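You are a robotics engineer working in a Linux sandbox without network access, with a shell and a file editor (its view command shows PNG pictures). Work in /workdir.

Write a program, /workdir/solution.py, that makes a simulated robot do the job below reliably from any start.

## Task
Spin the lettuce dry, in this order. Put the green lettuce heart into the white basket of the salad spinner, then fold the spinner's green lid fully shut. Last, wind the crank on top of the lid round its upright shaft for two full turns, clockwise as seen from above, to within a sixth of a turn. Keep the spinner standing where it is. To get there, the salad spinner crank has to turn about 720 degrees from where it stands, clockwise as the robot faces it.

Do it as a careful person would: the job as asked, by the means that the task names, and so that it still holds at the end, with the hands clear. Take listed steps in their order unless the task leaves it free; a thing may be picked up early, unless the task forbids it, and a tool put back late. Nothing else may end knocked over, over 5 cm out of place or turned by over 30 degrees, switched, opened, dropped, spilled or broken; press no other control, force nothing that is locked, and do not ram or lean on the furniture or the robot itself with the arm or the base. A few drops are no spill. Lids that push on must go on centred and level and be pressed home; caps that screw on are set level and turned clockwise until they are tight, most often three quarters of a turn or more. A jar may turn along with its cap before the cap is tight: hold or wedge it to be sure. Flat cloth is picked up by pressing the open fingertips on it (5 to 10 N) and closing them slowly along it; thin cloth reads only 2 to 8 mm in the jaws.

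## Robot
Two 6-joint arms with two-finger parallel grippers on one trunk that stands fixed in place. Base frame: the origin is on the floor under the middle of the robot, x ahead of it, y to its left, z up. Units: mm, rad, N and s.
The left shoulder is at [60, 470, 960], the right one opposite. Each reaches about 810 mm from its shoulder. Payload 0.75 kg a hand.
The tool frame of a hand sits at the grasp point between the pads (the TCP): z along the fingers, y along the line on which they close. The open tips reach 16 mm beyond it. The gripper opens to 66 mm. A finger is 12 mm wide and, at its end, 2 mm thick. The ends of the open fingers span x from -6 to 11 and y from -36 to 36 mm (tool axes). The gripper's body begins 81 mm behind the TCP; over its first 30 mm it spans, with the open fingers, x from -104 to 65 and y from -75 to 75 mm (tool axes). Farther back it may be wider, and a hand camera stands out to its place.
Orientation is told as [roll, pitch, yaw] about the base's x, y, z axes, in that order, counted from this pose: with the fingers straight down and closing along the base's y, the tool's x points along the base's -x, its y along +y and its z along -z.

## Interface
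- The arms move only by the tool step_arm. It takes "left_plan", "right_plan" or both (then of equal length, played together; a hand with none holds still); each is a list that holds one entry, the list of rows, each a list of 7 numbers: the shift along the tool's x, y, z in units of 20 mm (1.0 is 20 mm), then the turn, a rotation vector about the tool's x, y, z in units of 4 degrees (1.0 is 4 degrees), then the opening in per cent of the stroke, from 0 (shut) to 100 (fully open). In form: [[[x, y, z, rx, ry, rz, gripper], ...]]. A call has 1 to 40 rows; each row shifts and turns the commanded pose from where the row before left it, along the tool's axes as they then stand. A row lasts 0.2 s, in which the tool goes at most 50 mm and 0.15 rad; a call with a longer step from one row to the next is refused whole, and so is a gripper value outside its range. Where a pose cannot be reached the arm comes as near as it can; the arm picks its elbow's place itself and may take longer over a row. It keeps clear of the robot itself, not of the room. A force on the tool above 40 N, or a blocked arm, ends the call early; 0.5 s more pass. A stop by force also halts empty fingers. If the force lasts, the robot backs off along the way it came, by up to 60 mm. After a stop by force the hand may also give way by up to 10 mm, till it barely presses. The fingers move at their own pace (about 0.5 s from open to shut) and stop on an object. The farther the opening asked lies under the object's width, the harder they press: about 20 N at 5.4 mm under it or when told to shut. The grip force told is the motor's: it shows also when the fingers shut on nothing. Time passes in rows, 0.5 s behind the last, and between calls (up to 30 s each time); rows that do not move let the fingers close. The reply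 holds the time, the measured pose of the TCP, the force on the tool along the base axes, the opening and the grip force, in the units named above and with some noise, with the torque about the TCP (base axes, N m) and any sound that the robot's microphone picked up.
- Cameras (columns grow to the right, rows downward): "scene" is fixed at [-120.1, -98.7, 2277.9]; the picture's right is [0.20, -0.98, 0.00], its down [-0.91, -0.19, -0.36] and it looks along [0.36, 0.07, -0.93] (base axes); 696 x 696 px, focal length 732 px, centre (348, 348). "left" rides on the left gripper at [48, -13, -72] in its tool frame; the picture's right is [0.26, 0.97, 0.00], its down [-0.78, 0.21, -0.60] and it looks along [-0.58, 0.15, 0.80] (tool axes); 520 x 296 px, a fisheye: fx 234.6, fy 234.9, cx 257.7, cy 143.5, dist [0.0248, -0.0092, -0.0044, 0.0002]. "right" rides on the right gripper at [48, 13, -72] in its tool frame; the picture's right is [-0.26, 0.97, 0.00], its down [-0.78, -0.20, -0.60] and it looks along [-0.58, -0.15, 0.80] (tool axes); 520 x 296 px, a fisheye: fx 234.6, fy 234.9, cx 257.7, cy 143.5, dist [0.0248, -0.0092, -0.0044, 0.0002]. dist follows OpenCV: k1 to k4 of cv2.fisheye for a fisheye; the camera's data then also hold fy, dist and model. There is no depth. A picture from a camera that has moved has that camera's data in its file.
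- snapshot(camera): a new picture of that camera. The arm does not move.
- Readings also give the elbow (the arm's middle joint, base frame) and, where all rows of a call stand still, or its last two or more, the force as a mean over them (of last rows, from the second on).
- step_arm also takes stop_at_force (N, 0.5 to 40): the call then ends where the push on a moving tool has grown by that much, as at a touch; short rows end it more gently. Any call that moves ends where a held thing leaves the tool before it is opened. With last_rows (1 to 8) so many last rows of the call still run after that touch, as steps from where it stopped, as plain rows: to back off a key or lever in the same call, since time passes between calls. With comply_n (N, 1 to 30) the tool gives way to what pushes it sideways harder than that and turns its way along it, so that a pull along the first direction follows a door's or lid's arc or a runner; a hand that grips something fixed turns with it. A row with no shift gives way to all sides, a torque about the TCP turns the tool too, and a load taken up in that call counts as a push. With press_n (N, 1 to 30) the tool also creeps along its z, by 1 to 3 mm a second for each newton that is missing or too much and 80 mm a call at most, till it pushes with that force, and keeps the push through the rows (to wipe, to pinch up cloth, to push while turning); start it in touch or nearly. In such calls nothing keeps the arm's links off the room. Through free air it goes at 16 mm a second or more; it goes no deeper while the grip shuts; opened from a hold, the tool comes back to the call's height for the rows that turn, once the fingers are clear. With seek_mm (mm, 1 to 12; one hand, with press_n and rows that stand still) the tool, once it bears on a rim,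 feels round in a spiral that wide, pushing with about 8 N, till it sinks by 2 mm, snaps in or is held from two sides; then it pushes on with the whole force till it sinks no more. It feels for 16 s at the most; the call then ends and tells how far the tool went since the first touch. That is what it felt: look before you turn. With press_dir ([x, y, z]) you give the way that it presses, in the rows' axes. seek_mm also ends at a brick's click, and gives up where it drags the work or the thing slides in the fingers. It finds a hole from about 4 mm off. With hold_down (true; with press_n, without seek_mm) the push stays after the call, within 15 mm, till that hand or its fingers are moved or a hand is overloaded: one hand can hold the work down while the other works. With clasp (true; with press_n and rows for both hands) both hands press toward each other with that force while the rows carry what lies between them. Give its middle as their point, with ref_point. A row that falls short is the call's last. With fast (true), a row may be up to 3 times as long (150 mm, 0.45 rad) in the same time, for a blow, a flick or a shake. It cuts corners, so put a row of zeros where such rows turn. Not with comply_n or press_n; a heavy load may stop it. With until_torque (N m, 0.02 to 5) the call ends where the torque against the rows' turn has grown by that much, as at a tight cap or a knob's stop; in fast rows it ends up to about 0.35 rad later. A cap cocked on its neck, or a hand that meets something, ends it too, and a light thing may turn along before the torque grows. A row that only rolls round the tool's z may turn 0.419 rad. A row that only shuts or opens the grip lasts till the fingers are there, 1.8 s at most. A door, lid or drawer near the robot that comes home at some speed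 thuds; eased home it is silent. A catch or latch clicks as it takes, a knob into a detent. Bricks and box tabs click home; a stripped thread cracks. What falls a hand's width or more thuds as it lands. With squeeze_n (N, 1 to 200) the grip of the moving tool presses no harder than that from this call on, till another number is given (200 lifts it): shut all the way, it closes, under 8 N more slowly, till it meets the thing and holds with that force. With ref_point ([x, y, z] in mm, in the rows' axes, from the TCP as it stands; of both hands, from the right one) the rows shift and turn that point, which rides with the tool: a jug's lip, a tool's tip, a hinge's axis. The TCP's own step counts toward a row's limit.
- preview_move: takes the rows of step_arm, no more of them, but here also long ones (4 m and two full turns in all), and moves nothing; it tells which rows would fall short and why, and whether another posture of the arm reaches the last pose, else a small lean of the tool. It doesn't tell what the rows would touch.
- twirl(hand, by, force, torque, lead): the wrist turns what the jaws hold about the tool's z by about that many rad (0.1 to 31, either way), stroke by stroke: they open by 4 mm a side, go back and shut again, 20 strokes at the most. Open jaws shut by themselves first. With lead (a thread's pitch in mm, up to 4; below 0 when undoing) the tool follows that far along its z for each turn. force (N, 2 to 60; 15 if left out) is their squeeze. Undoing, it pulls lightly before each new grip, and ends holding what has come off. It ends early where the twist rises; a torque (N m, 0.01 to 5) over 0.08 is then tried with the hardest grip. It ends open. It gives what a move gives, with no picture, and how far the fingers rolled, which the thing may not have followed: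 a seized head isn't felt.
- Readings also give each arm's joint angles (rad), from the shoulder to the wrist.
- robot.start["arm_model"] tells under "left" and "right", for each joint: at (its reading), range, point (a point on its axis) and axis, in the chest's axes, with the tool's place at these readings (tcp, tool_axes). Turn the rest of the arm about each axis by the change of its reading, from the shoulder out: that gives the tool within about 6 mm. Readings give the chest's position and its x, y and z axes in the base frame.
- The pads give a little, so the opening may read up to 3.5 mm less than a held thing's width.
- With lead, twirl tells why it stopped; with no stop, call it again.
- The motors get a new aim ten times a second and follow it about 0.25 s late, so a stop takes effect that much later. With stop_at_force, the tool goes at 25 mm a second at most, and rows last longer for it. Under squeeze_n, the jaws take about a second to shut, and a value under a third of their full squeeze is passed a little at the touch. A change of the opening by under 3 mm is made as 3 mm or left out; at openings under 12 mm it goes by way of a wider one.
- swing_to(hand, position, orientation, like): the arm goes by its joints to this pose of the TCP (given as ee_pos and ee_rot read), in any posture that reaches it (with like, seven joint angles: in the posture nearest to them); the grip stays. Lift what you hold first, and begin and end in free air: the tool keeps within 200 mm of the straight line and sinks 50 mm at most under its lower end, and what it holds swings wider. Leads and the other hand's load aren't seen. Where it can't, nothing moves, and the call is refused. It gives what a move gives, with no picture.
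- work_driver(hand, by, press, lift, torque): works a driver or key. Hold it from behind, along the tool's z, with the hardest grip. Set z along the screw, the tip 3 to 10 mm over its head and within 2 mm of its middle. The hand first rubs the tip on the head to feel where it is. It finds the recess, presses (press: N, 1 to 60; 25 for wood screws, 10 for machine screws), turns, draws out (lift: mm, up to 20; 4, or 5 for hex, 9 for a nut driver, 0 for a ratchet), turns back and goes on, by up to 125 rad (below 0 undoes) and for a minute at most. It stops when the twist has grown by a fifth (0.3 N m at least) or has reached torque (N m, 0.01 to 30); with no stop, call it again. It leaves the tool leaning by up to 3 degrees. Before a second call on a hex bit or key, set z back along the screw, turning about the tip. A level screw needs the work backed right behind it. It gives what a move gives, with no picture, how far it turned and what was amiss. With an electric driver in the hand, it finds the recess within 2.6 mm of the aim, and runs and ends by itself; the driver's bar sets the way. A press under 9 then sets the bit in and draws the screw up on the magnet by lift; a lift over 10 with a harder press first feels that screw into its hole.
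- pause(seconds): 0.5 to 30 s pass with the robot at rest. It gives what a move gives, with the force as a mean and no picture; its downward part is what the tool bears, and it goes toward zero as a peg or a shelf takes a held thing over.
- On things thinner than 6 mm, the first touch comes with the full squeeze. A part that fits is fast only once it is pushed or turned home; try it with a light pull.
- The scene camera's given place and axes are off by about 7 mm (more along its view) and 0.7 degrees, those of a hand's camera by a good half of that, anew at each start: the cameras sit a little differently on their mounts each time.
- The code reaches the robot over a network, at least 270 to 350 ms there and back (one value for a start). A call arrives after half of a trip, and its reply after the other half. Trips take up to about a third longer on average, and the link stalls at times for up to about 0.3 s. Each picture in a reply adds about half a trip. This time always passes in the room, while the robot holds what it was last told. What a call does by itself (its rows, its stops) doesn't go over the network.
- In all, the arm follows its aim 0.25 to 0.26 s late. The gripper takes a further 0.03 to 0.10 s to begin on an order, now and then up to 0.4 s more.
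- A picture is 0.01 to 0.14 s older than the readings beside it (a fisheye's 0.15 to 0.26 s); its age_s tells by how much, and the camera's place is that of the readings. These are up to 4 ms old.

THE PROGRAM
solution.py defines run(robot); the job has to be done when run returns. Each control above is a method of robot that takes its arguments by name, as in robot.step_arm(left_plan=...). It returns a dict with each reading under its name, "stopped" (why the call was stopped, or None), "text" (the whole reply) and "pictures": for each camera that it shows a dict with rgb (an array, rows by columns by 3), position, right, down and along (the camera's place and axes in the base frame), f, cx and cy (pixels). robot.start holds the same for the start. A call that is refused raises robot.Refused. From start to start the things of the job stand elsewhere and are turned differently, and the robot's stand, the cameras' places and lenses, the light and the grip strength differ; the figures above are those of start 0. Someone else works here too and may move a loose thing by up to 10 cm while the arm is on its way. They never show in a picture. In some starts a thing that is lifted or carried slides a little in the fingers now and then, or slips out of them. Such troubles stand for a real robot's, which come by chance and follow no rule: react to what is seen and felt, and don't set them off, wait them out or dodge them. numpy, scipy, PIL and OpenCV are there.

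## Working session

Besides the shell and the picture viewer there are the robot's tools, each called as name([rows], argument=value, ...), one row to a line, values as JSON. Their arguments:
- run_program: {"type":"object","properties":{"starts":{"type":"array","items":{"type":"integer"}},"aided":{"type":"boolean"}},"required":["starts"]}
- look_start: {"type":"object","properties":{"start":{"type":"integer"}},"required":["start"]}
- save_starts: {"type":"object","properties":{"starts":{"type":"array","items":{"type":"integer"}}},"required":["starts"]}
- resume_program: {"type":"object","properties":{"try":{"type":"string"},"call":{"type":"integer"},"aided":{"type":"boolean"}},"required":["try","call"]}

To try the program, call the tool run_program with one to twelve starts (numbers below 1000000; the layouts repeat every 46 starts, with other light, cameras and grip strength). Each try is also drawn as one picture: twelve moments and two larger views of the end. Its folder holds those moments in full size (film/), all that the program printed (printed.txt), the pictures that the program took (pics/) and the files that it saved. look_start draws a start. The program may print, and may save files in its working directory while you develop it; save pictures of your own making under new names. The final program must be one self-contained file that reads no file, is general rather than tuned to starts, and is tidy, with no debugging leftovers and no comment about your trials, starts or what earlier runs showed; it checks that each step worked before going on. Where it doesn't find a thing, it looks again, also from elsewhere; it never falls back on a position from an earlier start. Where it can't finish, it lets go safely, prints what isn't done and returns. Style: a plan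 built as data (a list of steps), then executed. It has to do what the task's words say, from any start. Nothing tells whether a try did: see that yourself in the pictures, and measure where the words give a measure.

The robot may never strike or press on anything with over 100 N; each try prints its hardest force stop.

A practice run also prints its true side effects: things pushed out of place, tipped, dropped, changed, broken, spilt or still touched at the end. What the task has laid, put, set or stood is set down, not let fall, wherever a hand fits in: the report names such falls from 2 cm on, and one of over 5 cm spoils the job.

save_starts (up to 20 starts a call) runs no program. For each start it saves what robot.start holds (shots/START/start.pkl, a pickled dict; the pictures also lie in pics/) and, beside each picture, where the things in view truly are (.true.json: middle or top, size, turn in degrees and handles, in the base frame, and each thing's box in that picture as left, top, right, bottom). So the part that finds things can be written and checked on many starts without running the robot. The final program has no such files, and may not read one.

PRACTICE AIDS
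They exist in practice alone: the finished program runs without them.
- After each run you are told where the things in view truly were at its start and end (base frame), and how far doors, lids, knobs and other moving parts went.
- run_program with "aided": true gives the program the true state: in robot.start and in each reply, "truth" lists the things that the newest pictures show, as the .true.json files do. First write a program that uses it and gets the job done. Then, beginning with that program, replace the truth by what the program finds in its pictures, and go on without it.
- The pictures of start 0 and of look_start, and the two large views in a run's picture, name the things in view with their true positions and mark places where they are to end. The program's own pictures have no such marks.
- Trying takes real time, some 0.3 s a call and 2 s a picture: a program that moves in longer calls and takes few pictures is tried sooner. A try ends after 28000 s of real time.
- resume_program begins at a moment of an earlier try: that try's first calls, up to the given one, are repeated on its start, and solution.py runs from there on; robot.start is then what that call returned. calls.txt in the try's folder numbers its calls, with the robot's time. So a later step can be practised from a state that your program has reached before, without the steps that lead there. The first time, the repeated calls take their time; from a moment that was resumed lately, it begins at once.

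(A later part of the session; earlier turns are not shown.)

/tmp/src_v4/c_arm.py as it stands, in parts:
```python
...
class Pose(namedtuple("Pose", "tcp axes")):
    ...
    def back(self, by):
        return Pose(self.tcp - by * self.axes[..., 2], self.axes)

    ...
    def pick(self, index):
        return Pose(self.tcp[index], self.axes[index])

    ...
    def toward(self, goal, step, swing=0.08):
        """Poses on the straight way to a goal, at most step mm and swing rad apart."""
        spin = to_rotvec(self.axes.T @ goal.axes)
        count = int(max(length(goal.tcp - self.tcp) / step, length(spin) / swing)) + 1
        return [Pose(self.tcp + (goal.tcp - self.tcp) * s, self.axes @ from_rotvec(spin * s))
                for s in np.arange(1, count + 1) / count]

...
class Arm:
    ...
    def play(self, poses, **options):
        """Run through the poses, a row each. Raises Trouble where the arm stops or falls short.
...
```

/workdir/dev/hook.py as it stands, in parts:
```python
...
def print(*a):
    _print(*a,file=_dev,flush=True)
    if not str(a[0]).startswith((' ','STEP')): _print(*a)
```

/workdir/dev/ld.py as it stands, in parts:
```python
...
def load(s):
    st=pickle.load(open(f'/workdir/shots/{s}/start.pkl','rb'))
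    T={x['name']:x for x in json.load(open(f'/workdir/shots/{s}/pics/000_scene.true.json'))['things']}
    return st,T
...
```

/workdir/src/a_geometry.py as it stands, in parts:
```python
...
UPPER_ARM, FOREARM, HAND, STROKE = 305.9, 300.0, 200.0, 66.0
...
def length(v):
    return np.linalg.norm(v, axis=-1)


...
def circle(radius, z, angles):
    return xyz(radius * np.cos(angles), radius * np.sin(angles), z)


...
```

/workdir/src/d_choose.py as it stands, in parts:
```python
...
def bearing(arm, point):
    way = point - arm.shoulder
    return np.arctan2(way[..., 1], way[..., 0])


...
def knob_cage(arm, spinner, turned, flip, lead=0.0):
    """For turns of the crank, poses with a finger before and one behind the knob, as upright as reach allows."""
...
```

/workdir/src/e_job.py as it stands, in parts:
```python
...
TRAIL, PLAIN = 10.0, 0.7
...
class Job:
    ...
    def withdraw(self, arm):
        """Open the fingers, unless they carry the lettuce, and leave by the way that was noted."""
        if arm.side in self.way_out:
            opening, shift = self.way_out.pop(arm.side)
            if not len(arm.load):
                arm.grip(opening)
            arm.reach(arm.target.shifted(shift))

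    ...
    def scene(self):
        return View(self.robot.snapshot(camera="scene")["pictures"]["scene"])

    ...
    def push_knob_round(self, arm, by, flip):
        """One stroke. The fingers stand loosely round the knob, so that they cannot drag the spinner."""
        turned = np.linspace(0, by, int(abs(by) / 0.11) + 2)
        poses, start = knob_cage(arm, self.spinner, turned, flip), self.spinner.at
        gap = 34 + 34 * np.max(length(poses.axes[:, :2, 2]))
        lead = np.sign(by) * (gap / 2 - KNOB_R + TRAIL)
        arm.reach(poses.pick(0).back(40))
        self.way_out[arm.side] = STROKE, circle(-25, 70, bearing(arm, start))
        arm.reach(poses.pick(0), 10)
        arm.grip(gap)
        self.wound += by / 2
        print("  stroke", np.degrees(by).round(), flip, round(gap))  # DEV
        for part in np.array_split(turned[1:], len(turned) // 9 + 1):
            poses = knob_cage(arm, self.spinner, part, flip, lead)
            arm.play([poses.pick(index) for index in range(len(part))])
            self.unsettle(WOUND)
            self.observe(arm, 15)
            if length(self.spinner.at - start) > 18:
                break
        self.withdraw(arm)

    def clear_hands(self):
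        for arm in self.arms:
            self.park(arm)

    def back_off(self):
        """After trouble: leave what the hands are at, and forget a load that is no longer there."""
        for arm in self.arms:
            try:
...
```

```bash
cd /workdir; cat src/d_choose.py; cat src/c_arm.py
```

```text
from c_arm import *  # BUILD-DROP


# ---------------------------------------------------------------- choosing hand poses

GRIP_DEPTH, PICK_STANDOFF, RELEASE_GAP = 5.0, 100.0, 60.0
TAKE_SHORT, TAKE_STANDOFF = 8.0, 120.0
PINCH_STANDOFF, LET_GO_BACK, MOST_LEAN, OVER_CLUTTER = 75.0, 55.0, 1.15, 72.0
CAGE_Z, LONGEST_STROKE = 46.0, np.radians(250)
# How far the TCP stays short of a part, the openings to come, to fold and to go with, the gaps that hold
# the part, and the way from the lid out to it. The handle is left play to slide between the fingers.
Pinch = namedtuple("Pinch", "short come fold go least most outward")
PINCHES = {"handle": Pinch(4.0, 31.0, 15.0, 21.0, 4.0, 16.0, (0, -1, 0)),
           "crank": Pinch(-3.0, 60.0, 0.0, 50.0, 14.0, 34.0, (0, 0, 1))}
Choice = namedtuple("Choice", "score arm pose detail")


def best_of(choices, what):
    best = max(choices, key=lambda choice: choice.score)
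    if not np.isfinite(best.score):
        raise Trouble(f"no arm pose for {what}")
    return best


def search(judge, low, high, count=3000):
    """Seek the numbers between low and high that judge scores best. Gives the score and the numbers."""
    rng = np.random.default_rng(1)
    low, high = np.array(low, float), np.array(high, float)
    tries = rng.uniform(low, high, (count, len(low)))
    for spread in (0.1, 0.05, 0.025, 0):
        scores = judge(*tries.T)
        order = np.argsort(-scores)[:12]
        score, best = scores[order[0]], tries[order]
        nearby = np.repeat(best, 40, 0) + rng.normal(size=(480, len(low))) * spread * (high - low)
        tries = np.r_[best, nearby.clip(low, high)]
    return score, best[0]


def bearing(arm, point):
    way = point - arm.shoulder
    return np.arctan2(way[..., 1], way[..., 0])


def flipped(value):
    """No turn or half a turn about the fingers, by the sign of a searched number."""
    return turn(2, np.pi * (value > 0))


def lowest(axes, balls):
    """The height of the lowest point of balls that ride on a tool, from its TCP."""
    return np.min(axes[..., 2, :] @ balls[:, :3].T - balls[:, 3], -1)


def choose_view(arm, spinner, points, distance, balls, near=None, from_above=False, unlike=()):
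    """A pose from which the hand's camera shows the points, from about the distance, unlike some postures."""
    middle = points.mean(0)
    usual = arm.joints(arm.pose if near is None else near)

    def poses(toward, tilt, yaw, left, down, far):
        axes = leaning(bearing(arm, middle) + toward, tilt, bearing(arm, middle) + yaw)
        way = arm.eye.rays(arm.eye.middle + np.stack([left, down], -1))
        return Pose(middle - rotated(axes, arm.eye.position + way * (far * distance)[..., None]), axes)

    def judge(*numbers):
        pose = poses(*numbers)
        room = arm.room(pose, arm.shape(STROKE), spinner, (), balls)
        free = (room > 35) & (too_low(pose.tcp - 40 * UP) == 0)
        shown = np.zeros(len(room))
        local = (points - pose.tcp[free, None]) @ pose.axes[free]
        shown[free] = arm.eye.shows(arm.eye.pixels(local)).mean(-1)
        slant = length(unit(pose.tcp + rotated(pose.axes, arm.eye.position) - middle)[:, :2])
        score = (100 * shown + np.minimum(room, 70) / 3 - 20 * numbers[-1] - 8 * arm.strain(pose)
                 - 4 * length(arm.joints(pose) - usual) - 100 * from_above * slant ** 2)
        if len(unlike):
            apart = np.minimum(np.abs(arm.joints(pose)[:, None] - unlike), [0.4, 0.4, 0.5, 0.8, 0.6, 2.0])
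            score += 10 * apart.sum(-1).min(-1)
        return np.where(free, score, -np.inf)

    score, numbers = search(judge, (-1.5, 0, -np.pi, -50, -90, 0.9), (1.5, 1.3, np.pi, 50, 20, 1.6), 1500)
    return Choice(score, arm, poses(*numbers), None)


def choose_pick(arm, spinner, lettuce, balls):
    """A grip across the lettuce, as upright as reach and room allow."""
    def poses(toward, tilt, skew, flip):
        axes = leaning(toward, tilt, lettuce.heading + skew) @ flipped(flip)
        lift = 20 * np.abs(axes[..., 2, 1])
        return Pose(lettuce.middle - axes[..., 2] * (GRIP_DEPTH + lift)[..., None], axes)

    def judge(toward, tilt, skew, flip):
        pose = poses(toward, tilt, skew, flip)
        shape = arm.shape(STROKE)
        room = np.min([arm.room(pose.back(by), shape, spinner, ("table",), balls) for by in (0, 50, PICK_STANDOFF)], 0)
        room = np.minimum(room, arm.room(pose, arm.shape(STROKE, tips=False), None))
        return (np.minimum(room, 28) - 14 * tilt - 50 * np.abs(pose.axes[:, 2, 1]) - 40 * skew ** 2
                - 10 * arm.strain(pose) - 2 * length(arm.joints(pose) - arm.joints(arm.pose)))

    score, numbers = search(judge, (-np.pi, 0, -0.6, -1), (np.pi, 1.05, 0.6, 1), 6000)
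    return Choice(score, arm, poses(*numbers), None)


def choose_set_down(arm, spinner, load, balls, floor=None):
    """A pose that rests the load on a floor, by default the basket's.

    The detail is the pose above it, from which the hand goes in, and the hand's clearance on that way.
    """
    floor = spinner.at + FLOOR_Z * UP if floor is None else floor
    hand, shape = arm.shape(RELEASE_GAP), arm.shape(RELEASE_GAP, load=load)

    def poses(toward, tilt, yaw, x, y, drop, slant):
        axes = leaning(bearing(arm, floor) + toward, tilt, yaw)
        middle = rotated(axes, load[:, :3].mean(0))
        tcp = floor + xyz(x - middle[..., 0], y - middle[..., 1], drop - lowest(axes, load))
        way = UP * (1 - slant)[..., None] - axes[..., 2] * slant[..., None]
        return Pose(tcp, axes), way / way[..., 2:] * (BOWL_TOP - FLOOR_Z + 35)

    def judge(*numbers):
        pose, way = poses(*numbers)
        room = np.full(len(way), np.inf)
        for share in (0, 1, 0.15, 0.3, 0.5, 0.75):
            left = room > -20
            here = arm.room(pose.shifted(way * share).pick(left), shape, spinner, ("table",), balls)
            room[left] = np.minimum(room[left], here)
        _, tilt, _, x, y, drop, _ = numbers
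        height = pose.tcp[:, 2] - floor[2]
        fall = height + rotated(pose.axes, load[:, :3].mean(0))[:, 2] - LETTUCE_R
        scrape = np.maximum(3 - height - lowest(pose.axes, hand), 0)
        strain = np.maximum(arm.strain(pose), arm.strain(pose.shifted(way)))
        return np.minimum(room, 24) - 0.4 * fall - 0.5 * drop - 3 * tilt - (x ** 2 + y ** 2) / 400 - 8 * strain - scrape

    score, numbers = search(judge, (-1.8, 0, -np.pi, -26, -26, 2, 0), (1.8, 1.0, np.pi, 26, 26, 12, 1), 5000)
    pose, way = poses(*numbers)
    room = arm.room(pose.shifted(np.outer([0, 0.25, 0.5], way)), hand, spinner, ("table",))
    return Choice(score, arm, pose, (pose.shifted(way), room.min()))


def choose_handover(giver, taker, spinner):
    """Poses for both hands over the table: the taker's fingers come along the lettuce, across the giver's."""
    ahead = max(400, spinner.at[0] - 50)

    def poses(x, y, z, toward, tilt, yaw, side, pitch, flip):
        middle, axes = xyz(x, y, z), leaning(toward, tilt, yaw)
        facing = axes @ flipped(side) @ turn(1, -np.pi / 2 - pitch) @ turn(2, np.pi / 2) @ flipped(flip)
        return Pose(middle - rotated(axes, giver.load[:, :3].mean(0)), axes), Pose(middle, facing).back(TAKE_SHORT)

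    def judge(*numbers):
        give, take = poses(*numbers)
        room = np.full(len(give.tcp), np.inf)
        for arm, pose in ((giver, give), (taker, take), (taker, take.back(TAKE_STANDOFF)), (giver, give.back(70))):
            left = room > 0
            room[left] = np.minimum(room[left], arm.room(pose.pick(left), arm.shape(STROKE), spinner))
        left = room > 0
        ours, theirs = (arm_balls(arm.shoulder, arm.joints(pose.pick(left)), gripper_balls(arm.eye.position[1]))
                        for arm, pose in ((giver, give), (taker, take)))
        apart = length(ours[0][:, :, None] - theirs[0][:, None]) - ours[1][:, None] - theirs[1]
        room[left] = np.minimum(room[left], 1.5 * apart.min((1, 2), initial=np.inf))
        x, y, z, _, _, _, _, pitch, _ = numbers
        eye = take.back(60).tcp + rotated(take.axes, taker.eye.position)
        behind = eye[:, None] + unit(xyz(x, y, z) - eye)[:, None] * np.arange(160, 600, 40)[:, None]
        lid_behind = np.maximum(LID_R + 70 - length(behind - spinner.lid_frame()[0]).min(1), 0)
        return (np.minimum(room, 50) - (z - TABLE_Z) / 12 - np.abs(ahead - x) / 8 - 15 * pitch - lid_behind / 3
                - 12 * (giver.strain(give) + taker.strain(take))
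                - 3 * length(giver.joints(give) - giver.joints(giver.pose)))

    score, numbers = search(judge, (280, -160, 880, -np.pi, 0, -np.pi, -1, 0.1, -1),
                            (560, 160, 1300, np.pi, 1.7, np.pi, 1, 0.5, 1), 60000)
    return Choice(score, taker, *poses(*numbers)[::-1])


def lid_hold(spinner, part, lid, roll, lean, flip):
    """The pose that pinches the lid's handle or the crank's knob, rolled round it and leant along it."""
    spinner = replace(spinner, lid=lid)
    rolled = turn(0, -np.pi / 2 - roll) if part == "handle" else turn(2, spinner.crank + roll) @ FINGERS_DOWN
    axes = spinner.lid_frame()[1] @ rolled @ turn(1, lean) @ flipped(flip)
    return Pose(spinner.bar() if part == "handle" else spinner.knob(), axes).back(PINCHES[part].short)


def choose_lid_hold(arm, spinner, part):
    """A hold that lasts from the open to the shut lid. The detail gives the pose for a spinner and angle.

    Fingers that cross the handle steeply reach into its loop and can wedge there, so that costs much.
    """
    def pose_at(spinner, lid, roll, last_roll, lean, more_lean, flip):
        done = 1 - lid / LID_OPEN
        return lid_hold(spinner, part, lid, roll + (last_roll - roll) * done, lean + more_lean * done, flip)

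    def judge(*numbers):
        roll, last_roll, lean, more_lean, _ = numbers = np.array(numbers)
        steepest = np.maximum(np.abs(lean), np.abs(lean + more_lean))
        score = -8 * (roll ** 2 + last_roll ** 2 + steepest ** 2) - 10 * np.abs(more_lean)
        score -= 25 * np.maximum([np.abs(roll) - 0.6, last_roll - 0.85, steepest - 0.85], 0).sum(0)
        room, strain = np.where(steepest < MOST_LEAN, np.inf, -np.inf), np.zeros(len(roll))
        stages = [(lid, 0, 24) for lid in np.linspace(0, LID_OPEN, 9)[[0, 8, 4, 2, 6, 1, 3, 5, 7]]]
        for lid, back, gap in stages + [(LID_OPEN, 0, 50), (LID_OPEN, PINCH_STANDOFF, 50), (0, LET_GO_BACK, 24)]:
            left = room > -10
            pose = pose_at(spinner, lid, *numbers[:, left]).back(back)
            here = arm.room(pose, arm.shape(gap, tips=False), replace(spinner, lid=lid), (part,))
            room[left], strain[left] = np.minimum(room[left], here), np.maximum(strain[left], arm.strain(pose))
        shut = pose_at(spinner, 0, *numbers)
        height = shut.tcp[:, 2] + lowest(shut.axes, arm.shape(24)) - TABLE_Z
        return score + 1.5 * np.minimum(room, 22) - 5 * strain - np.maximum(OVER_CLUTTER - height, 0) / 5

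    low, high = ((-1.1, -0.3), (0.9, 1.2)) if part == "handle" else ((-0.15, -0.15), (0.15, 0.15))
    score, numbers = search(judge, (*low, -MOST_LEAN, -0.6, -1), (*high, MOST_LEAN, 0.6, 1), 6000)
    return Choice(score, arm, pose_at(spinner, LID_OPEN, *numbers), (part, lambda *now: pose_at(*now, *numbers)))


def knob_cage(arm, spinner, turned, flip, lead=0.0):
    """For turns of the crank, poses with a finger before and one behind the knob, as upright as reach allows."""
    crank = spinner.crank + turned
    tcp = spinner.lid_points(circle(CRANK_R, CAGE_Z, crank) + circle(lead, 0, crank + np.pi / 2))
    toward, tilts = bearing(arm, tcp), np.linspace(0, 0.85, 86)
    leant = Pose(tcp[:, None], leaning(toward[:, None], tilts, toward[:, None]))
    tilt = tilts[np.argmin(tilts + 1.5 * np.maximum(arm.strain(leant), arm.strain(leant.back(PINCH_STANDOFF))), 1)]
    return Pose(tcp, leaning(toward, tilt, spinner.yaw + crank) @ flipped(flip))


def choose_stroke(arm, spinner, by, balls):
    """The longest part of a turn of the crank that the wrist can follow. The detail is that turn and the flip."""
    turned = np.linspace(0, np.clip(by, -LONGEST_STROKE, LONGEST_STROKE), 50)
    choices = []
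    for flip in (-1, 1):
        poses = knob_cage(arm, spinner, turned, flip, np.sign(by) * np.minimum(np.arange(50), 18))
        free = arm.room(poses, arm.shape(STROKE, tips=False), spinner, ("crank",), balls) > 0
        count = np.argmin(np.r_[free, False])
        score = abs(turned[count - 1]) if count > 1 else -np.inf
        choices.append(Choice(score, arm, poses.pick(0), (turned[count - 1], flip)))
    return max(choices, key=lambda choice: choice.score)


def choose_winder(arm, spinner):
    """How well an arm reaches all round the crank."""
    poses = knob_cage(arm, spinner, np.arange(24) * np.pi / 12, 1)
    tilt, toward = np.arccos(np.clip(-poses.axes[:, 2, 2], -1, 1)), bearing(arm, poses.tcp)
    strain = arm.strain(Pose(poses.tcp, leaning(toward, tilt, toward)))
    return Choice(-np.max(tilt + strain) if strain.max() < 1 else -np.inf, arm, None, None)
from b_vision import *  # BUILD-DROP


# ---------------------------------------------------------------- moving

class Pose(namedtuple("Pose", "tcp axes")):
    """Place and axes of a tool, or arrays of them."""

    def back(self, by):
        return Pose(self.tcp - by * self.axes[..., 2], self.axes)

    def shifted(self, by):
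        return Pose(self.tcp + by, self.axes)

    def pick(self, index):
        return Pose(self.tcp[index], self.axes[index])

    def apart(self, other):
        """How far it is to another pose, a turn counting as the way of a point 100 mm off."""
        return length(other.tcp - self.tcp) + 100 * length(to_rotvec(self.axes.T @ other.axes))

    def toward(self, goal, step, swing=0.08):
        """Poses on the straight way to a goal, at most step mm and swing rad apart."""
        spin = to_rotvec(self.axes.T @ goal.axes)
        count = int(max(length(goal.tcp - self.tcp) / step, length(spin) / swing)) + 1
        return [Pose(self.tcp + (goal.tcp - self.tcp) * s, self.axes @ from_rotvec(spin * s))
                for s in np.arange(1, count + 1) / count]

    def carry(self, balls):
        """Balls that are given in the tool frame, in the base frame."""
        return np.c_[self.tcp + balls[:, :3] @ self.axes.T, balls[:, 3]]


class Arm:
    """One arm: its readings, what is known of their errors, the pose it was last told, and what it holds."""

    def __init__(self, robot, side):
        self.robot, self.side = robot, side
        start = robot.start
        self.shoulder = start["chest position"] + np.array(start["arm_model"][side]["point"][1]) @ start["chest axes"]
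        self.error = np.zeros(len(ARM_DOUBT))
        self.postures, self.heard = [], ""
        self.note(start)
        self.home = self.read
        self.start_anew(True)
        self.opening = STROKE
        self.load = NO_BALLS
        self.eye = View(start["pictures"][side])
        self.eye.position = (self.eye.position - self.read.tcp) @ self.read.axes
        self.eye.axes = self.read.axes.T @ self.eye.axes
        self.eye.blockers = self.eye.own(finger_balls(STROKE))

    def note(self, reply):
        axes = Rotation.from_euler("xyz", reply[self.side + "_ee_rot"]).as_matrix() @ FINGERS_DOWN
        self.read = Pose(np.array(reply[self.side + "_ee_pos"], float), axes)
        self.gap = reply[self.side + "_finger_gap"]
        self.readings = reply[self.side + "_joint angles"]
        self.heard += str(reply.get("heard") or "")

    @property
    def pose(self):
        """Where the hand truly is."""
        return self.posed(self.joints(self.read) + self.error[:6])

    def start_anew(self, aim_is_known):
        """Count rows from the pose that is read. The aim is what the motors are told, the target what is meant."""
        self.aim, self.target, self.aim_is_known = self.read, self.pose, aim_is_known
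        self.trim, self.boost, self.wish = np.zeros(3), np.zeros(6), self.joints(self.read)

    def posed(self, q):
        return Pose(*arm_frames(self.shoulder, q)[2:])

    def joints(self, pose):
        return arm_joints(self.shoulder, *pose)

    def shape(self, gap=None, tips=True, load=NO_BALLS):
        """The hand as balls in its tool frame."""
        fingers = finger_balls(self.opening if gap is None else gap, tips)
        return np.r_[gripper_balls(self.eye.position[1]), fingers, load]

    def bulk(self):
        """A few large balls round the arm as it stands, for the other arm to keep clear of."""
        hand = np.array([(0, 0, -10, 50), (-15, 0, -95, 108)])
        middles, radii = arm_balls(self.shoulder, self.joints(self.pose), hand)
        return np.c_[middles, radii][[0, 1, 2, 4, 6, 8, 10]]

    def room(self, pose, shape, spinner, skip=(), balls=()):
        """Clearance at each of the poses; minus infinity where the joints don't allow the pose."""
        q = self.joints(pose)
        allowed = joint_slack(q) > 0
        room = np.full(allowed.shape, -np.inf)
        room[allowed] = clearance(self.shoulder, q[allowed], shape, spinner, skip, balls)
        return room

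    def strain(self, pose):
        """A cost that grows from 0 to 1 as a pose nears the joints' limits."""
        return np.clip(1 - joint_slack(self.joints(pose)) / 0.3, 0, 1) ** 2

    def look(self):
        picture = self.robot.snapshot(camera=self.side)["pictures"][self.side]
        blockers = np.r_[finger_balls(self.gap), self.load + [0, 0, 0, 12]]
        return HandView(picture, self.shoulder, self.eye, blockers).corrected(self.error)

    def aim_for(self, pose):
        """What to tell the motors for a pose: less the errors of their readings, and ahead by their friction."""
        wish = self.joints(pose.shifted(self.trim)) - self.error[:6]
        weight = [0, SAG * length((arm_frames(self.shoulder, wish)[1] - self.shoulder)[:2]), 0, 0, 0, 0]
        self.boost = np.clip(self.boost + np.clip(4 * (wish - self.wish), -0.016, 0.016), -FRICTION - weight, FRICTION)
        self.target, self.wish = pose, wish
        return self.posed(wish + self.boost)

    def rows_to(self, pose):
        """The rows that take the aim on to a pose: one, unless the step is too long for a row."""
        rows = []
        for aim in self.aim.toward(self.aim_for(pose), 48, 0.145):
            rows.append(np.r_[(aim.tcp - self.aim.tcp) @ self.aim.axes / 20,
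                              to_rotvec(self.aim.axes.T @ aim.axes) / np.radians(4),
                              100 * self.opening / STROKE].tolist())
            self.aim = aim
        return rows

    def send(self, poses, options):
        """Run through the poses in as few calls as may be. Gives a fault, if any, and the poses from that call on."""
        rows = [(row, pose) for pose in poses for row in self.rows_to(pose)]
        for first in range(0, len(rows), 40):
            plan = {self.side + "_plan": [[row for row, _ in rows[first:first + 40]]]}
            try:
                reply = self.robot.step_arm(**plan, **options)
                self.note(reply)
                fault = reply["stopped"] or ("out of reach" if "out of reach" in reply["text"] else None)
            except self.robot.Refused as refusal:
                fault = f"move refused ({refusal})"
            if fault:
                return fault, [pose for _, pose in rows[first:]]
        return None, []

    def play(self, poses, **options):
        """Run through the poses, a row each. Raises Trouble where the arm stops or falls short.

        The friction of a stretched arm alone can read as 40 N: from such a stop it goes on, more slowly.
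        """
        for _ in range(10):
            fault, poses = self.send(poses, options)
            if not fault:
                return
            self.start_anew(False)
            if "force" not in fault or self.joints(self.pose)[2] > STRETCHED:
                break
            nearest = np.argmin([self.pose.apart(pose) for pose in poses[:40]])
            marks = [self.pose] + poses[nearest:]
            poses = [pose for start, goal in zip(marks, marks[1:]) for pose in start.toward(goal, 12)]
        raise Trouble(f"{self.side} arm: {fault}")

    def line(self, goal, step=15.0):
        self.play(self.target.toward(goal, step))

    def reach(self, goal, step=15.0):
        """Go straight to a pose and let the soft joints settle, then make up for their sag."""
        self.play(self.target.toward(goal, step) + [goal] * 3)
        miss = goal.tcp - self.pose.tcp
        if length(miss) > 2.5:
            self.trim = np.clip(self.trim + 0.8 * miss, -25, 25)
            self.play([goal] * 3)

    def grip(self, opening, squeeze=None):
        """Set the opening where the hand stands. Gives the gap that the fingers then have."""
        self.opening = float(np.clip(opening, 0, STROKE))
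        self.play([self.target] * 2, **({} if squeeze is None else {"squeeze_n": squeeze}))
        return self.gap

    def regain_aim(self):
        """After a stop, tell the arm its pose outright, so that rows count from a known pose again."""
        angles = Rotation.from_matrix(self.read.axes @ FINGERS_DOWN).as_euler("xyz")
        try:
            reply = self.robot.swing_to(hand=self.side, position=self.read.tcp.tolist(),
                                        orientation=angles.tolist(), like=list(self.readings))
        except self.robot.Refused:
            return
        self.start_anew(True)
        self.note(reply)

    def route(self, goal, spinner, balls):
        """A short joint path to the goal that keeps wide of everything: a curve bent by random search."""
        first, last = self.joints(self.target), self.joints(goal)
        shape = self.shape(max(self.gap, self.opening), load=self.load)
        rng = np.random.default_rng(0)

        def curves(bends, count):
            s = np.linspace(0, 1, count)[:, None]
            return first + s * (last - first) + 3 * s * (1 - s) * ((1 - s) * bends[:, :1] + s * bends[:, 1:])

        def judge(bends):
            q = curves(bends, 25)
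            room = clearance(self.shoulder, q, shape, spinner, (), balls)
            tcp = arm_frames(self.shoulder, q)[2]
            low = too_low(tcp)
            off_table = np.maximum(300 - tcp[..., 0], 0) * len(self.load)
            beyond = np.maximum(min(0, joint_slack(first)) - joint_slack(q), 0)
            stretch = 1000 * np.maximum(STRETCHED - q[..., 2], 0) ** 2
            near = np.maximum(60 - room, 0) ** 2 + 3 * np.maximum(25 - room, 0) ** 2
            way = np.sum(length(np.diff(tcp, axis=1)) / 4 + 15 * length(np.diff(q, axis=1)), 1)
            return np.mean(near + low + off_table / 2 + stretch, 1) + 3000 * beyond.max(1) + way, room

        best = np.zeros((2, 6))
        for spread in (0.8, 0.5, 0.3, 0.2, 0.1, 0.6, 0.3, 0.15):
            bends = best + spread * rng.normal(size=(80, 2, 6)) * rng.random((80, 1, 1)) * [0.7, 1, 1, 1, 1, 1]
            bends[0] = best
            cost, room = judge(bends)
            best, room = bends[np.argmin(cost)], room[np.argmin(cost)]
            if spread == 0.1 and room.min() > 25:
                break
        if room.min() < min(12, room[0] - 4, room[-1] - 4):
            raise Trouble(f"{self.side} arm: no free way")
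        return curves(best[None], 400)[0]

    def travel(self, goal, spinner, balls=()):
        """Go to a pose through free air, with a gentle start and end."""
        if not self.aim_is_known:
            self.regain_aim()
        q = self.route(goal, spinner, balls)
        path = self.posed(q)
        spin = length(to_rotvec(np.swapaxes(path.axes[:-1], 1, 2) @ path.axes[1:]))
        pace = np.max([length(np.diff(path.tcp, axis=0)) / 32, spin / 0.1, np.abs(np.diff(q, axis=0)).max(1) / 0.16], 0)
        done = np.r_[0, np.cumsum(pace)]
        speeds = np.ones(int(done[-1]) + 3)
        speeds[[0, -1]] = 0.4
        marks = np.searchsorted(done, np.cumsum(speeds) / speeds.sum() * done[-1]).clip(0, len(q) - 1)
        leave = [self.target] if self.trim.any() else []
        self.trim = np.zeros(3)
        self.play(leave + [path.pick(mark) for mark in marks[:-1]] + [goal])
```

```bash
cd /workdir; rm -rf /tmp/src_v5; cp -r src /tmp/src_v5; python3 - <<'EOF'
p='src/e_job.py'
s=open(p).read()
old='''            if length(self.spinner.at - start) > 18:
                break
        self.withdraw(arm)
'''
new='''            if length(self.spinner.at - start) > 18:
                break
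        self.leave_knob(arm, knob_cage(arm, self.spinner, part[-1:], flip, -np.sign(by) * TRAIL / 2).pick(0))

    def leave_knob(self, arm, astride):
        """Step back till neither finger touches the knob and only then rise, so as not to pull the lid up."""
        arm.opening = STROKE
        arm.play([astride] * 3 + astride.toward(astride.back(35), 12))
        self.way_out[arm.side] = STROKE, circle(-20, 38, bearing(arm, astride.tcp))
        self.withdraw(arm)
'''
assert old in s
s=s.replace(old,new)
open(p,'w').write(s)
EOF
cat dev/build.py; cat dev/hook.py; cat dev/brief.sh; cat dev/faults.py | head -60
```

```text
import sys,glob
dev=len(sys.argv)>1
out=''
for f in sorted(glob.glob('/workdir/src/?_*.py')):
    for l in open(f):
        if 'BUILD-DROP' in l or (not dev and l.rstrip().endswith('# DEV')): continue
        out+=l
if dev: out+=open('/workdir/dev/hook.py').read()
open('/workdir/solution.py','w').write(out); compile(out,'s','exec')


import pickle as _pickle
class _Spy:
    def __init__(s,r): s.r=r; s.start=r.start; s.Refused=r.Refused; s.log=[]; s.last=r.start; s.n=0; s.moves=[]
    def __getattr__(s,name):
        def call(**kw):
            o=getattr(s.r,name)(**kw); s.n+=1
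            if name=='snapshot':
                d={k:v for k,v in s.last.items() if k not in('arm_model','text')}; d['pictures']=o['pictures']; d['truth']=o.get('truth'); d['n']=s.n
                if _job and hasattr(_job[0],'spinner'):
                    d['spinner']=_job[0].spinner and dict(_job[0].spinner.__dict__); d['doubt']=_job[0].doubt.copy()
                    d['error']={a.side:a.error for a in _job[0].arms}; d['load']={a.side:a.load for a in _job[0].arms}
                s.log.append(d)
                T={t['name']:t for t in (d['truth'] or [])}
                cam=list(o['pictures'])[0]
                if cam!='scene' and 'salad spinner crank' in T and 'salad spinner' in T and T['salad spinner lid']['now']<5:
                    a=[a for a in _job[0].arms if a.side==cam][0]; k=T['salad spinner crank']; ang=np.radians(T['salad spinner']['yaw']+k['now'])
                    print('      lag',np.degrees(wrapped(2*(ang-np.arctan2(a.pose.axes[1,0],a.pose.axes[0,0])))/2).round(),'crank',k['now'],'h',(a.pose.tcp[2]-874-_job[0].spinner.at[2]).round(),T['salad spinner']['centre'],T['salad spinner']['yaw'],'est',np.degrees(wrapped(_job[0].spinner.yaw)).round())
                elif cam!='scene' and 'salad spinner lid' in T and 'salad spinner' in T and T['salad spinner lid']['now']<94.5:
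                    print('      lid',T['salad spinner lid']['now'],T.get('salad spinner crank',{}).get('now'),T['salad spinner']['centre'],T['salad spinner']['yaw'],T['salad spinner']['tilt'])
                if T: _calls.write(f"{s.n} truth "+' | '.join(f"{k[-7:]} {t.get('now',t['centre'])} {t.get('yaw','')} {t.get('tilt','')} {t.get('handles','')}" for k,t in T.items() if 'salad' in k or 'lettuce' in k)+'\n')
            elif 'time_s' in o:
                s.last=o
                for side in('left','right'):
                    if side+'_plan' in kw or kw.get('hand')==side:
                        a=[a for a in _job[0].arms if a.side==side][0]; h=a.heard; a.note(o); a.heard=h
                        odd=[l for l in o['text'].split('\n') if not l.startswith(('stops so far','left_','right_','chest','time','left joints','right joints'))]
                        _calls.write(f"{s.n} t{o['time_s']} {side} {name} n{len(kw.get(side+'_plan',[[]])[0])} {a.pose.tcp.round(1)} miss {(a.pose.tcp-a.target.tcp).round(1)} F{o[side+'_ft_force']} gap {o[side+'_finger_gap']} {odd}\n"); _calls.flush()
                        if name=='step_arm':
                            p=a.aim; qs=[a.joints(p)]
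                            for r in kw[side+'_plan'][0][::-1]:
                                ax=p.axes@from_rotvec(-np.radians(4)*np.array(r[3:6])); p=Pose(p.tcp-20*ax@np.array(r[:3]),ax); qs.append(a.joints(p))
                            s.moves.append(dict(n=s.n,side=side,cmd=np.array(qs[::-1]),read=a.joints(a.read),gap=a.gap,load=len(a.load),odd=odd,force=o[side+'_ft_force'],grip=o[side+'_finger_force']))
                        if odd: print('  !',s.n,odd)
            return o
        return call
_job=[]; _init=Job.__init__
def _i(s,r): _job.append(s); _init(s,r)
Job.__init__=_i; _run=run; _calls=open('moves.txt','w')
def run(robot):
    np.set_printoptions(legacy='1.25',suppress=True,linewidth=200)
    spy=_Spy(robot)
    try: _run(spy)
    finally: _pickle.dump(spy.log,open('log.pkl','wb')); _pickle.dump(spy.moves,open('moves.pkl','wb'))
_print=print; _dev=open('dev.txt','w')
def print(*a):
    _print(*a,file=_dev,flush=True)
    if not str(a[0]).startswith((' ','STEP')): _print(*a)
#!/bin/bash
for r in "$@"; do echo "== $r"; grep -v "^STEP" $r/dev.txt | awk '/^  seen/{ gsub(/[\[\]]/," "); if($9<30||$10>12) print "  seen",$2,$3,$4,$5,"yaw",$6,"sh",$7,$8,"n",$9,"surp",$10; next} {print}' | cut -c1-150; done

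_FAULTS={}
def _once(name,when,pre=None,post=None):
    old=getattr(Job,name); st={'n':0}
    def new(self,*a,**k):
        st['n']+=1; fire=st['n']==when
        if fire and pre: print('  FAULT before',name); pre(self)
        r=old(self,*a,**k)
        if fire and post: print('  FAULT after',name); post(self)
        return r
    setattr(Job,name,new)
    for i,s in enumerate(PLAN):
        if s.act is old: PLAN[i]=s._replace(act=new)
def _shift_lettuce(dx,dy):
    def f(j): j.lettuce=j.lettuce._replace(middle=j.lettuce.middle+[dx,dy,0])
    return f
def _shift_spinner(dx,dy,dyaw=0):
    def f(j): j.spinner=replace(j.spinner,at=j.spinner.at+[dx,dy,0],yaw=j.spinner.yaw+dyaw); j.found_at=j.found_at+[dx,dy,0]
    return f
def _drop(j):
    a=j.holder(); a.opening=STROKE; a.play([a.target]*3); a.opening=0
def _drop_on_way(share):
    old=Arm.play; st={'done':False}
    def new(self,poses,**k):
        if len(self.load) and len(poses)>14 and not st['done']:
            st['done']=True; n=int(len(poses)*share); old(self,poses[:n]); print('  FAULT drop at',self.pose.tcp.round())
            self.opening=STROKE; old(self,[self.target]*2); self.opening=0; self.start_anew(False); raise Trouble('held thing left')
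        return old(self,poses,**k)
    Arm.play=new
def _blind_scene():
    old=Job.scene
    def new(self):
        v=old(self); v.green=v.green*0; v.white=v.white*0; return v
    Job.scene=new
def _deaf():
    old=Arm.note
    def new(self,reply): old(self,reply); self.heard=''
    Arm.note=new
def _abort_fold(chunks):
    old=Job.ease_down; st={'done':False}
    def new(self,arm,opened,hold):
        if st['done']: return old(self,arm,opened,hold)
        st['done']=True
        for lids in np.array_split(FOLD,6)[:chunks]: arm.play([hold(l) for l in lids])
        raise Trouble('test abort')
    Job.ease_down=new
def _wrong_crank(j): j.spinner=replace(j.spinner,crank=0.9)
def _no_basket():
    def f(j): raise Trouble('test')
    for i,s in enumerate(PLAN):
        if s.act is Job.set_lettuce_down: PLAN[i]=s._replace(act=f)
def _inject(k):
    print('  FAULT kind',k)
    if k==0: _once('find_lettuce',1,post=_shift_lettuce(70,-70)); _once('pick_lettuce',1,post=_shift_spinner(-60,60,0.2)); _deaf()
    if k==1: _once('pick_lettuce',1,post=_drop); _once('set_lettuce_down',1,post=_shift_spinner(70,-50,-0.2))
    if k==2: _drop_on_way(0.4); _once('push_knob_round',1,post=_shift_spinner(50,50))
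    if k==3: _blind_scene()
    if k==4: _no_basket()
    if k==5: _drop_on_way(0.65)
    if k==6: _deaf()
```

```bash
cd /workdir; python3 dev/build.py dev; tail -5 solution.py; grep -c _inject solution.py; for k in 1 31 13 28 16 32 35 7 0 5; do echo -n "$((322+k)) "; done; echo; grep -h -m1 "truth" runs/029_start*/moves.txt | cut -c1-160
```

```text
    finally: _pickle.dump(spy.log,open('log.pkl','wb')); _pickle.dump(spy.moves,open('moves.pkl','wb'))
_print=print; _dev=open('dev.txt','w')
def print(*a):
    _print(*a,file=_dev,flush=True)
    if not str(a[0]).startswith((' ','STEP')): _print(*a)
0
323 353 335 350 338 354 357 329 322 327 
1 truth e heart [404.0, -215.0, 766.0]    | spinner [384.0, 107.0, 806.0] 75.0 0  | ner lid 95.0   [[257.0, 142.0, 1139.0]] | r crank 0.0   [[227.0, 202.0, 995.
1 truth e heart [404.0, -215.0, 766.0]    | spinner [445.0, 93.0, 806.0] -159.0 0  | ner lid 95.0   [[492.0, -31.0, 1139.0]] | r crank 0.0   [[462.0, -90.0, 995
1 truth e heart [404.0, -215.0, 766.0]    | spinner [431.0, 100.0, 806.0] -144.0 0  | ner lid 95.0   [[508.0, -8.0, 1139.0]] | r crank 0.0   [[493.0, -73.0, 995
1 truth e heart [354.0, -265.0, 766.0]    | spinner [430.0, 55.0, 806.0] 87.0 0  | ner lid 95.0   [[298.0, 63.0, 1139.0]] | r crank 0.0   [[256.0, 116.0, 995.0]
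1 truth e heart [404.0, -215.0, 766.0]    | spinner [384.0, 77.0, 806.0] 95.0 0  | ner lid 95.0   [[252.0, 65.0, 1139.0]] | r crank 0.0   [[204.0, 111.0, 995.0]
1 truth e heart [354.0, -215.0, 766.0]    | spinner [428.0, 62.0, 806.0] 75.0 0  | ner lid 95.0   [[300.0, 95.0, 1139.0]] | r crank 0.0   [[270.0, 155.0, 995.0]
1 truth e heart [454.0, -215.0, 766.0]    | spinner [561.0, 77.0, 806.0] -2.0 0  | ner lid 95.0   [[566.0, 209.0, 1139.0]] | r crank 0.0   [[618.0, 252.0, 995.0
1 truth e heart [454.0, -215.0, 766.0]    | spinner [533.0, 79.0, 806.0] -15.0 0  | ner lid 95.0   [[568.0, 206.0, 1139.0]] | r crank 0.0   [[628.0, 236.0, 995.
1 truth e heart [604.0, -315.0, 766.0]    | spinner [548.0, 23.0, 806.0] 142.0 0  | ner lid 95.0   [[467.0, -82.0, 1139.0]] | r crank 0.0   [[401.0, -87.0, 995.
1 truth e heart [404.0, -215.0, 766.0]    | spinner [375.0, 67.0, 806.0] -135.0 0  | ner lid 95.0   [[468.0, -26.0, 1139.0]] | r crank 0.0   [[465.0, -93.0, 995
```

```bash
cd /workdir; python3 - <<'EOF'
import glob,json,re,numpy as np
L={}
for f in glob.glob('shots/*/pics/*scene.true.json')+glob.glob('shots/*/*scene.true.json'):
    n=int(f.split('/')[1])%46
    T=json.load(open(f))
    T=T if isinstance(T,list) else T.get('things',T)
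    for t in T:
        if t['name']=='salad spinner': L[n]=(t['centre'],t['yaw'])
for n,(c,y) in sorted(L.items(),key=lambda kv:-np.hypot(kv[1][0][0]-60,470-abs(kv[1][0][1]))): print(n,c,y,round(np.hypot(c[0]-60,470-abs(c[1]))))
EOF
```

```text
31 [548.0, 23.0, 806.0] 142.0 662
1 [561.0, 77.0, 806.0] -2.0 637
3 [477.0, -5.0, 806.0] 56.0 625
7 [533.0, 79.0, 806.0] -15.0 614
21 [431.0, 24.0, 806.0] 58.0 580
6 [439.0, 46.0, 806.0] 101.0 569
4 [450.0, 59.0, 806.0] 100.0 567
26 [399.0, -19.0, 806.0] -52.0 564
20 [399.0, -22.0, 806.0] 23.0 562
33 [413.0, 35.0, 806.0] -91.0 560
34 [391.0, 19.0, 806.0] -69.0 559
5 [446.0, -67.0, 806.0] 11.0 558
19 [365.0, -4.0, 806.0] -159.0 557
29 [430.0, 55.0, 806.0] 87.0 556
35 [428.0, 62.0, 806.0] 75.0 549
11 [369.0, 16.0, 806.0] -70.0 549
8 [346.0, -2.0, 806.0] 174.0 548
17 [471.0, 112.0, 806.0] -43.0 545
18 [371.0, 23.0, 806.0] 179.0 545
15 [441.0, -82.0, 806.0] -3.0 544
24 [470.0, 116.0, 806.0] 75.0 542
16 [445.0, 93.0, 806.0] -159.0 539
10 [324.0, -12.0, 806.0] -175.0 529
23 [395.0, 66.0, 806.0] -38.0 525
28 [431.0, 100.0, 806.0] -144.0 524
22 [358.0, 44.0, 806.0] -78.0 520
12 [455.0, 134.0, 806.0] -127.0 519
30 [396.0, 81.0, 806.0] -161.0 514
14 [369.0, 62.0, 806.0] -175.0 512
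0 [375.0, 67.0, 806.0] -135.0 512
32 [384.0, 77.0, 806.0] 95.0 509
27 [373.0, -69.0, 806.0] -97.0 509
2 [402.0, -94.0, 806.0] -26.0 508
9 [303.0, -32.0, 806.0] -167.0 501
13 [384.0, 107.0, 806.0] 75.0 487
25 [351.0, 86.0, 806.0] -92.0 482
```

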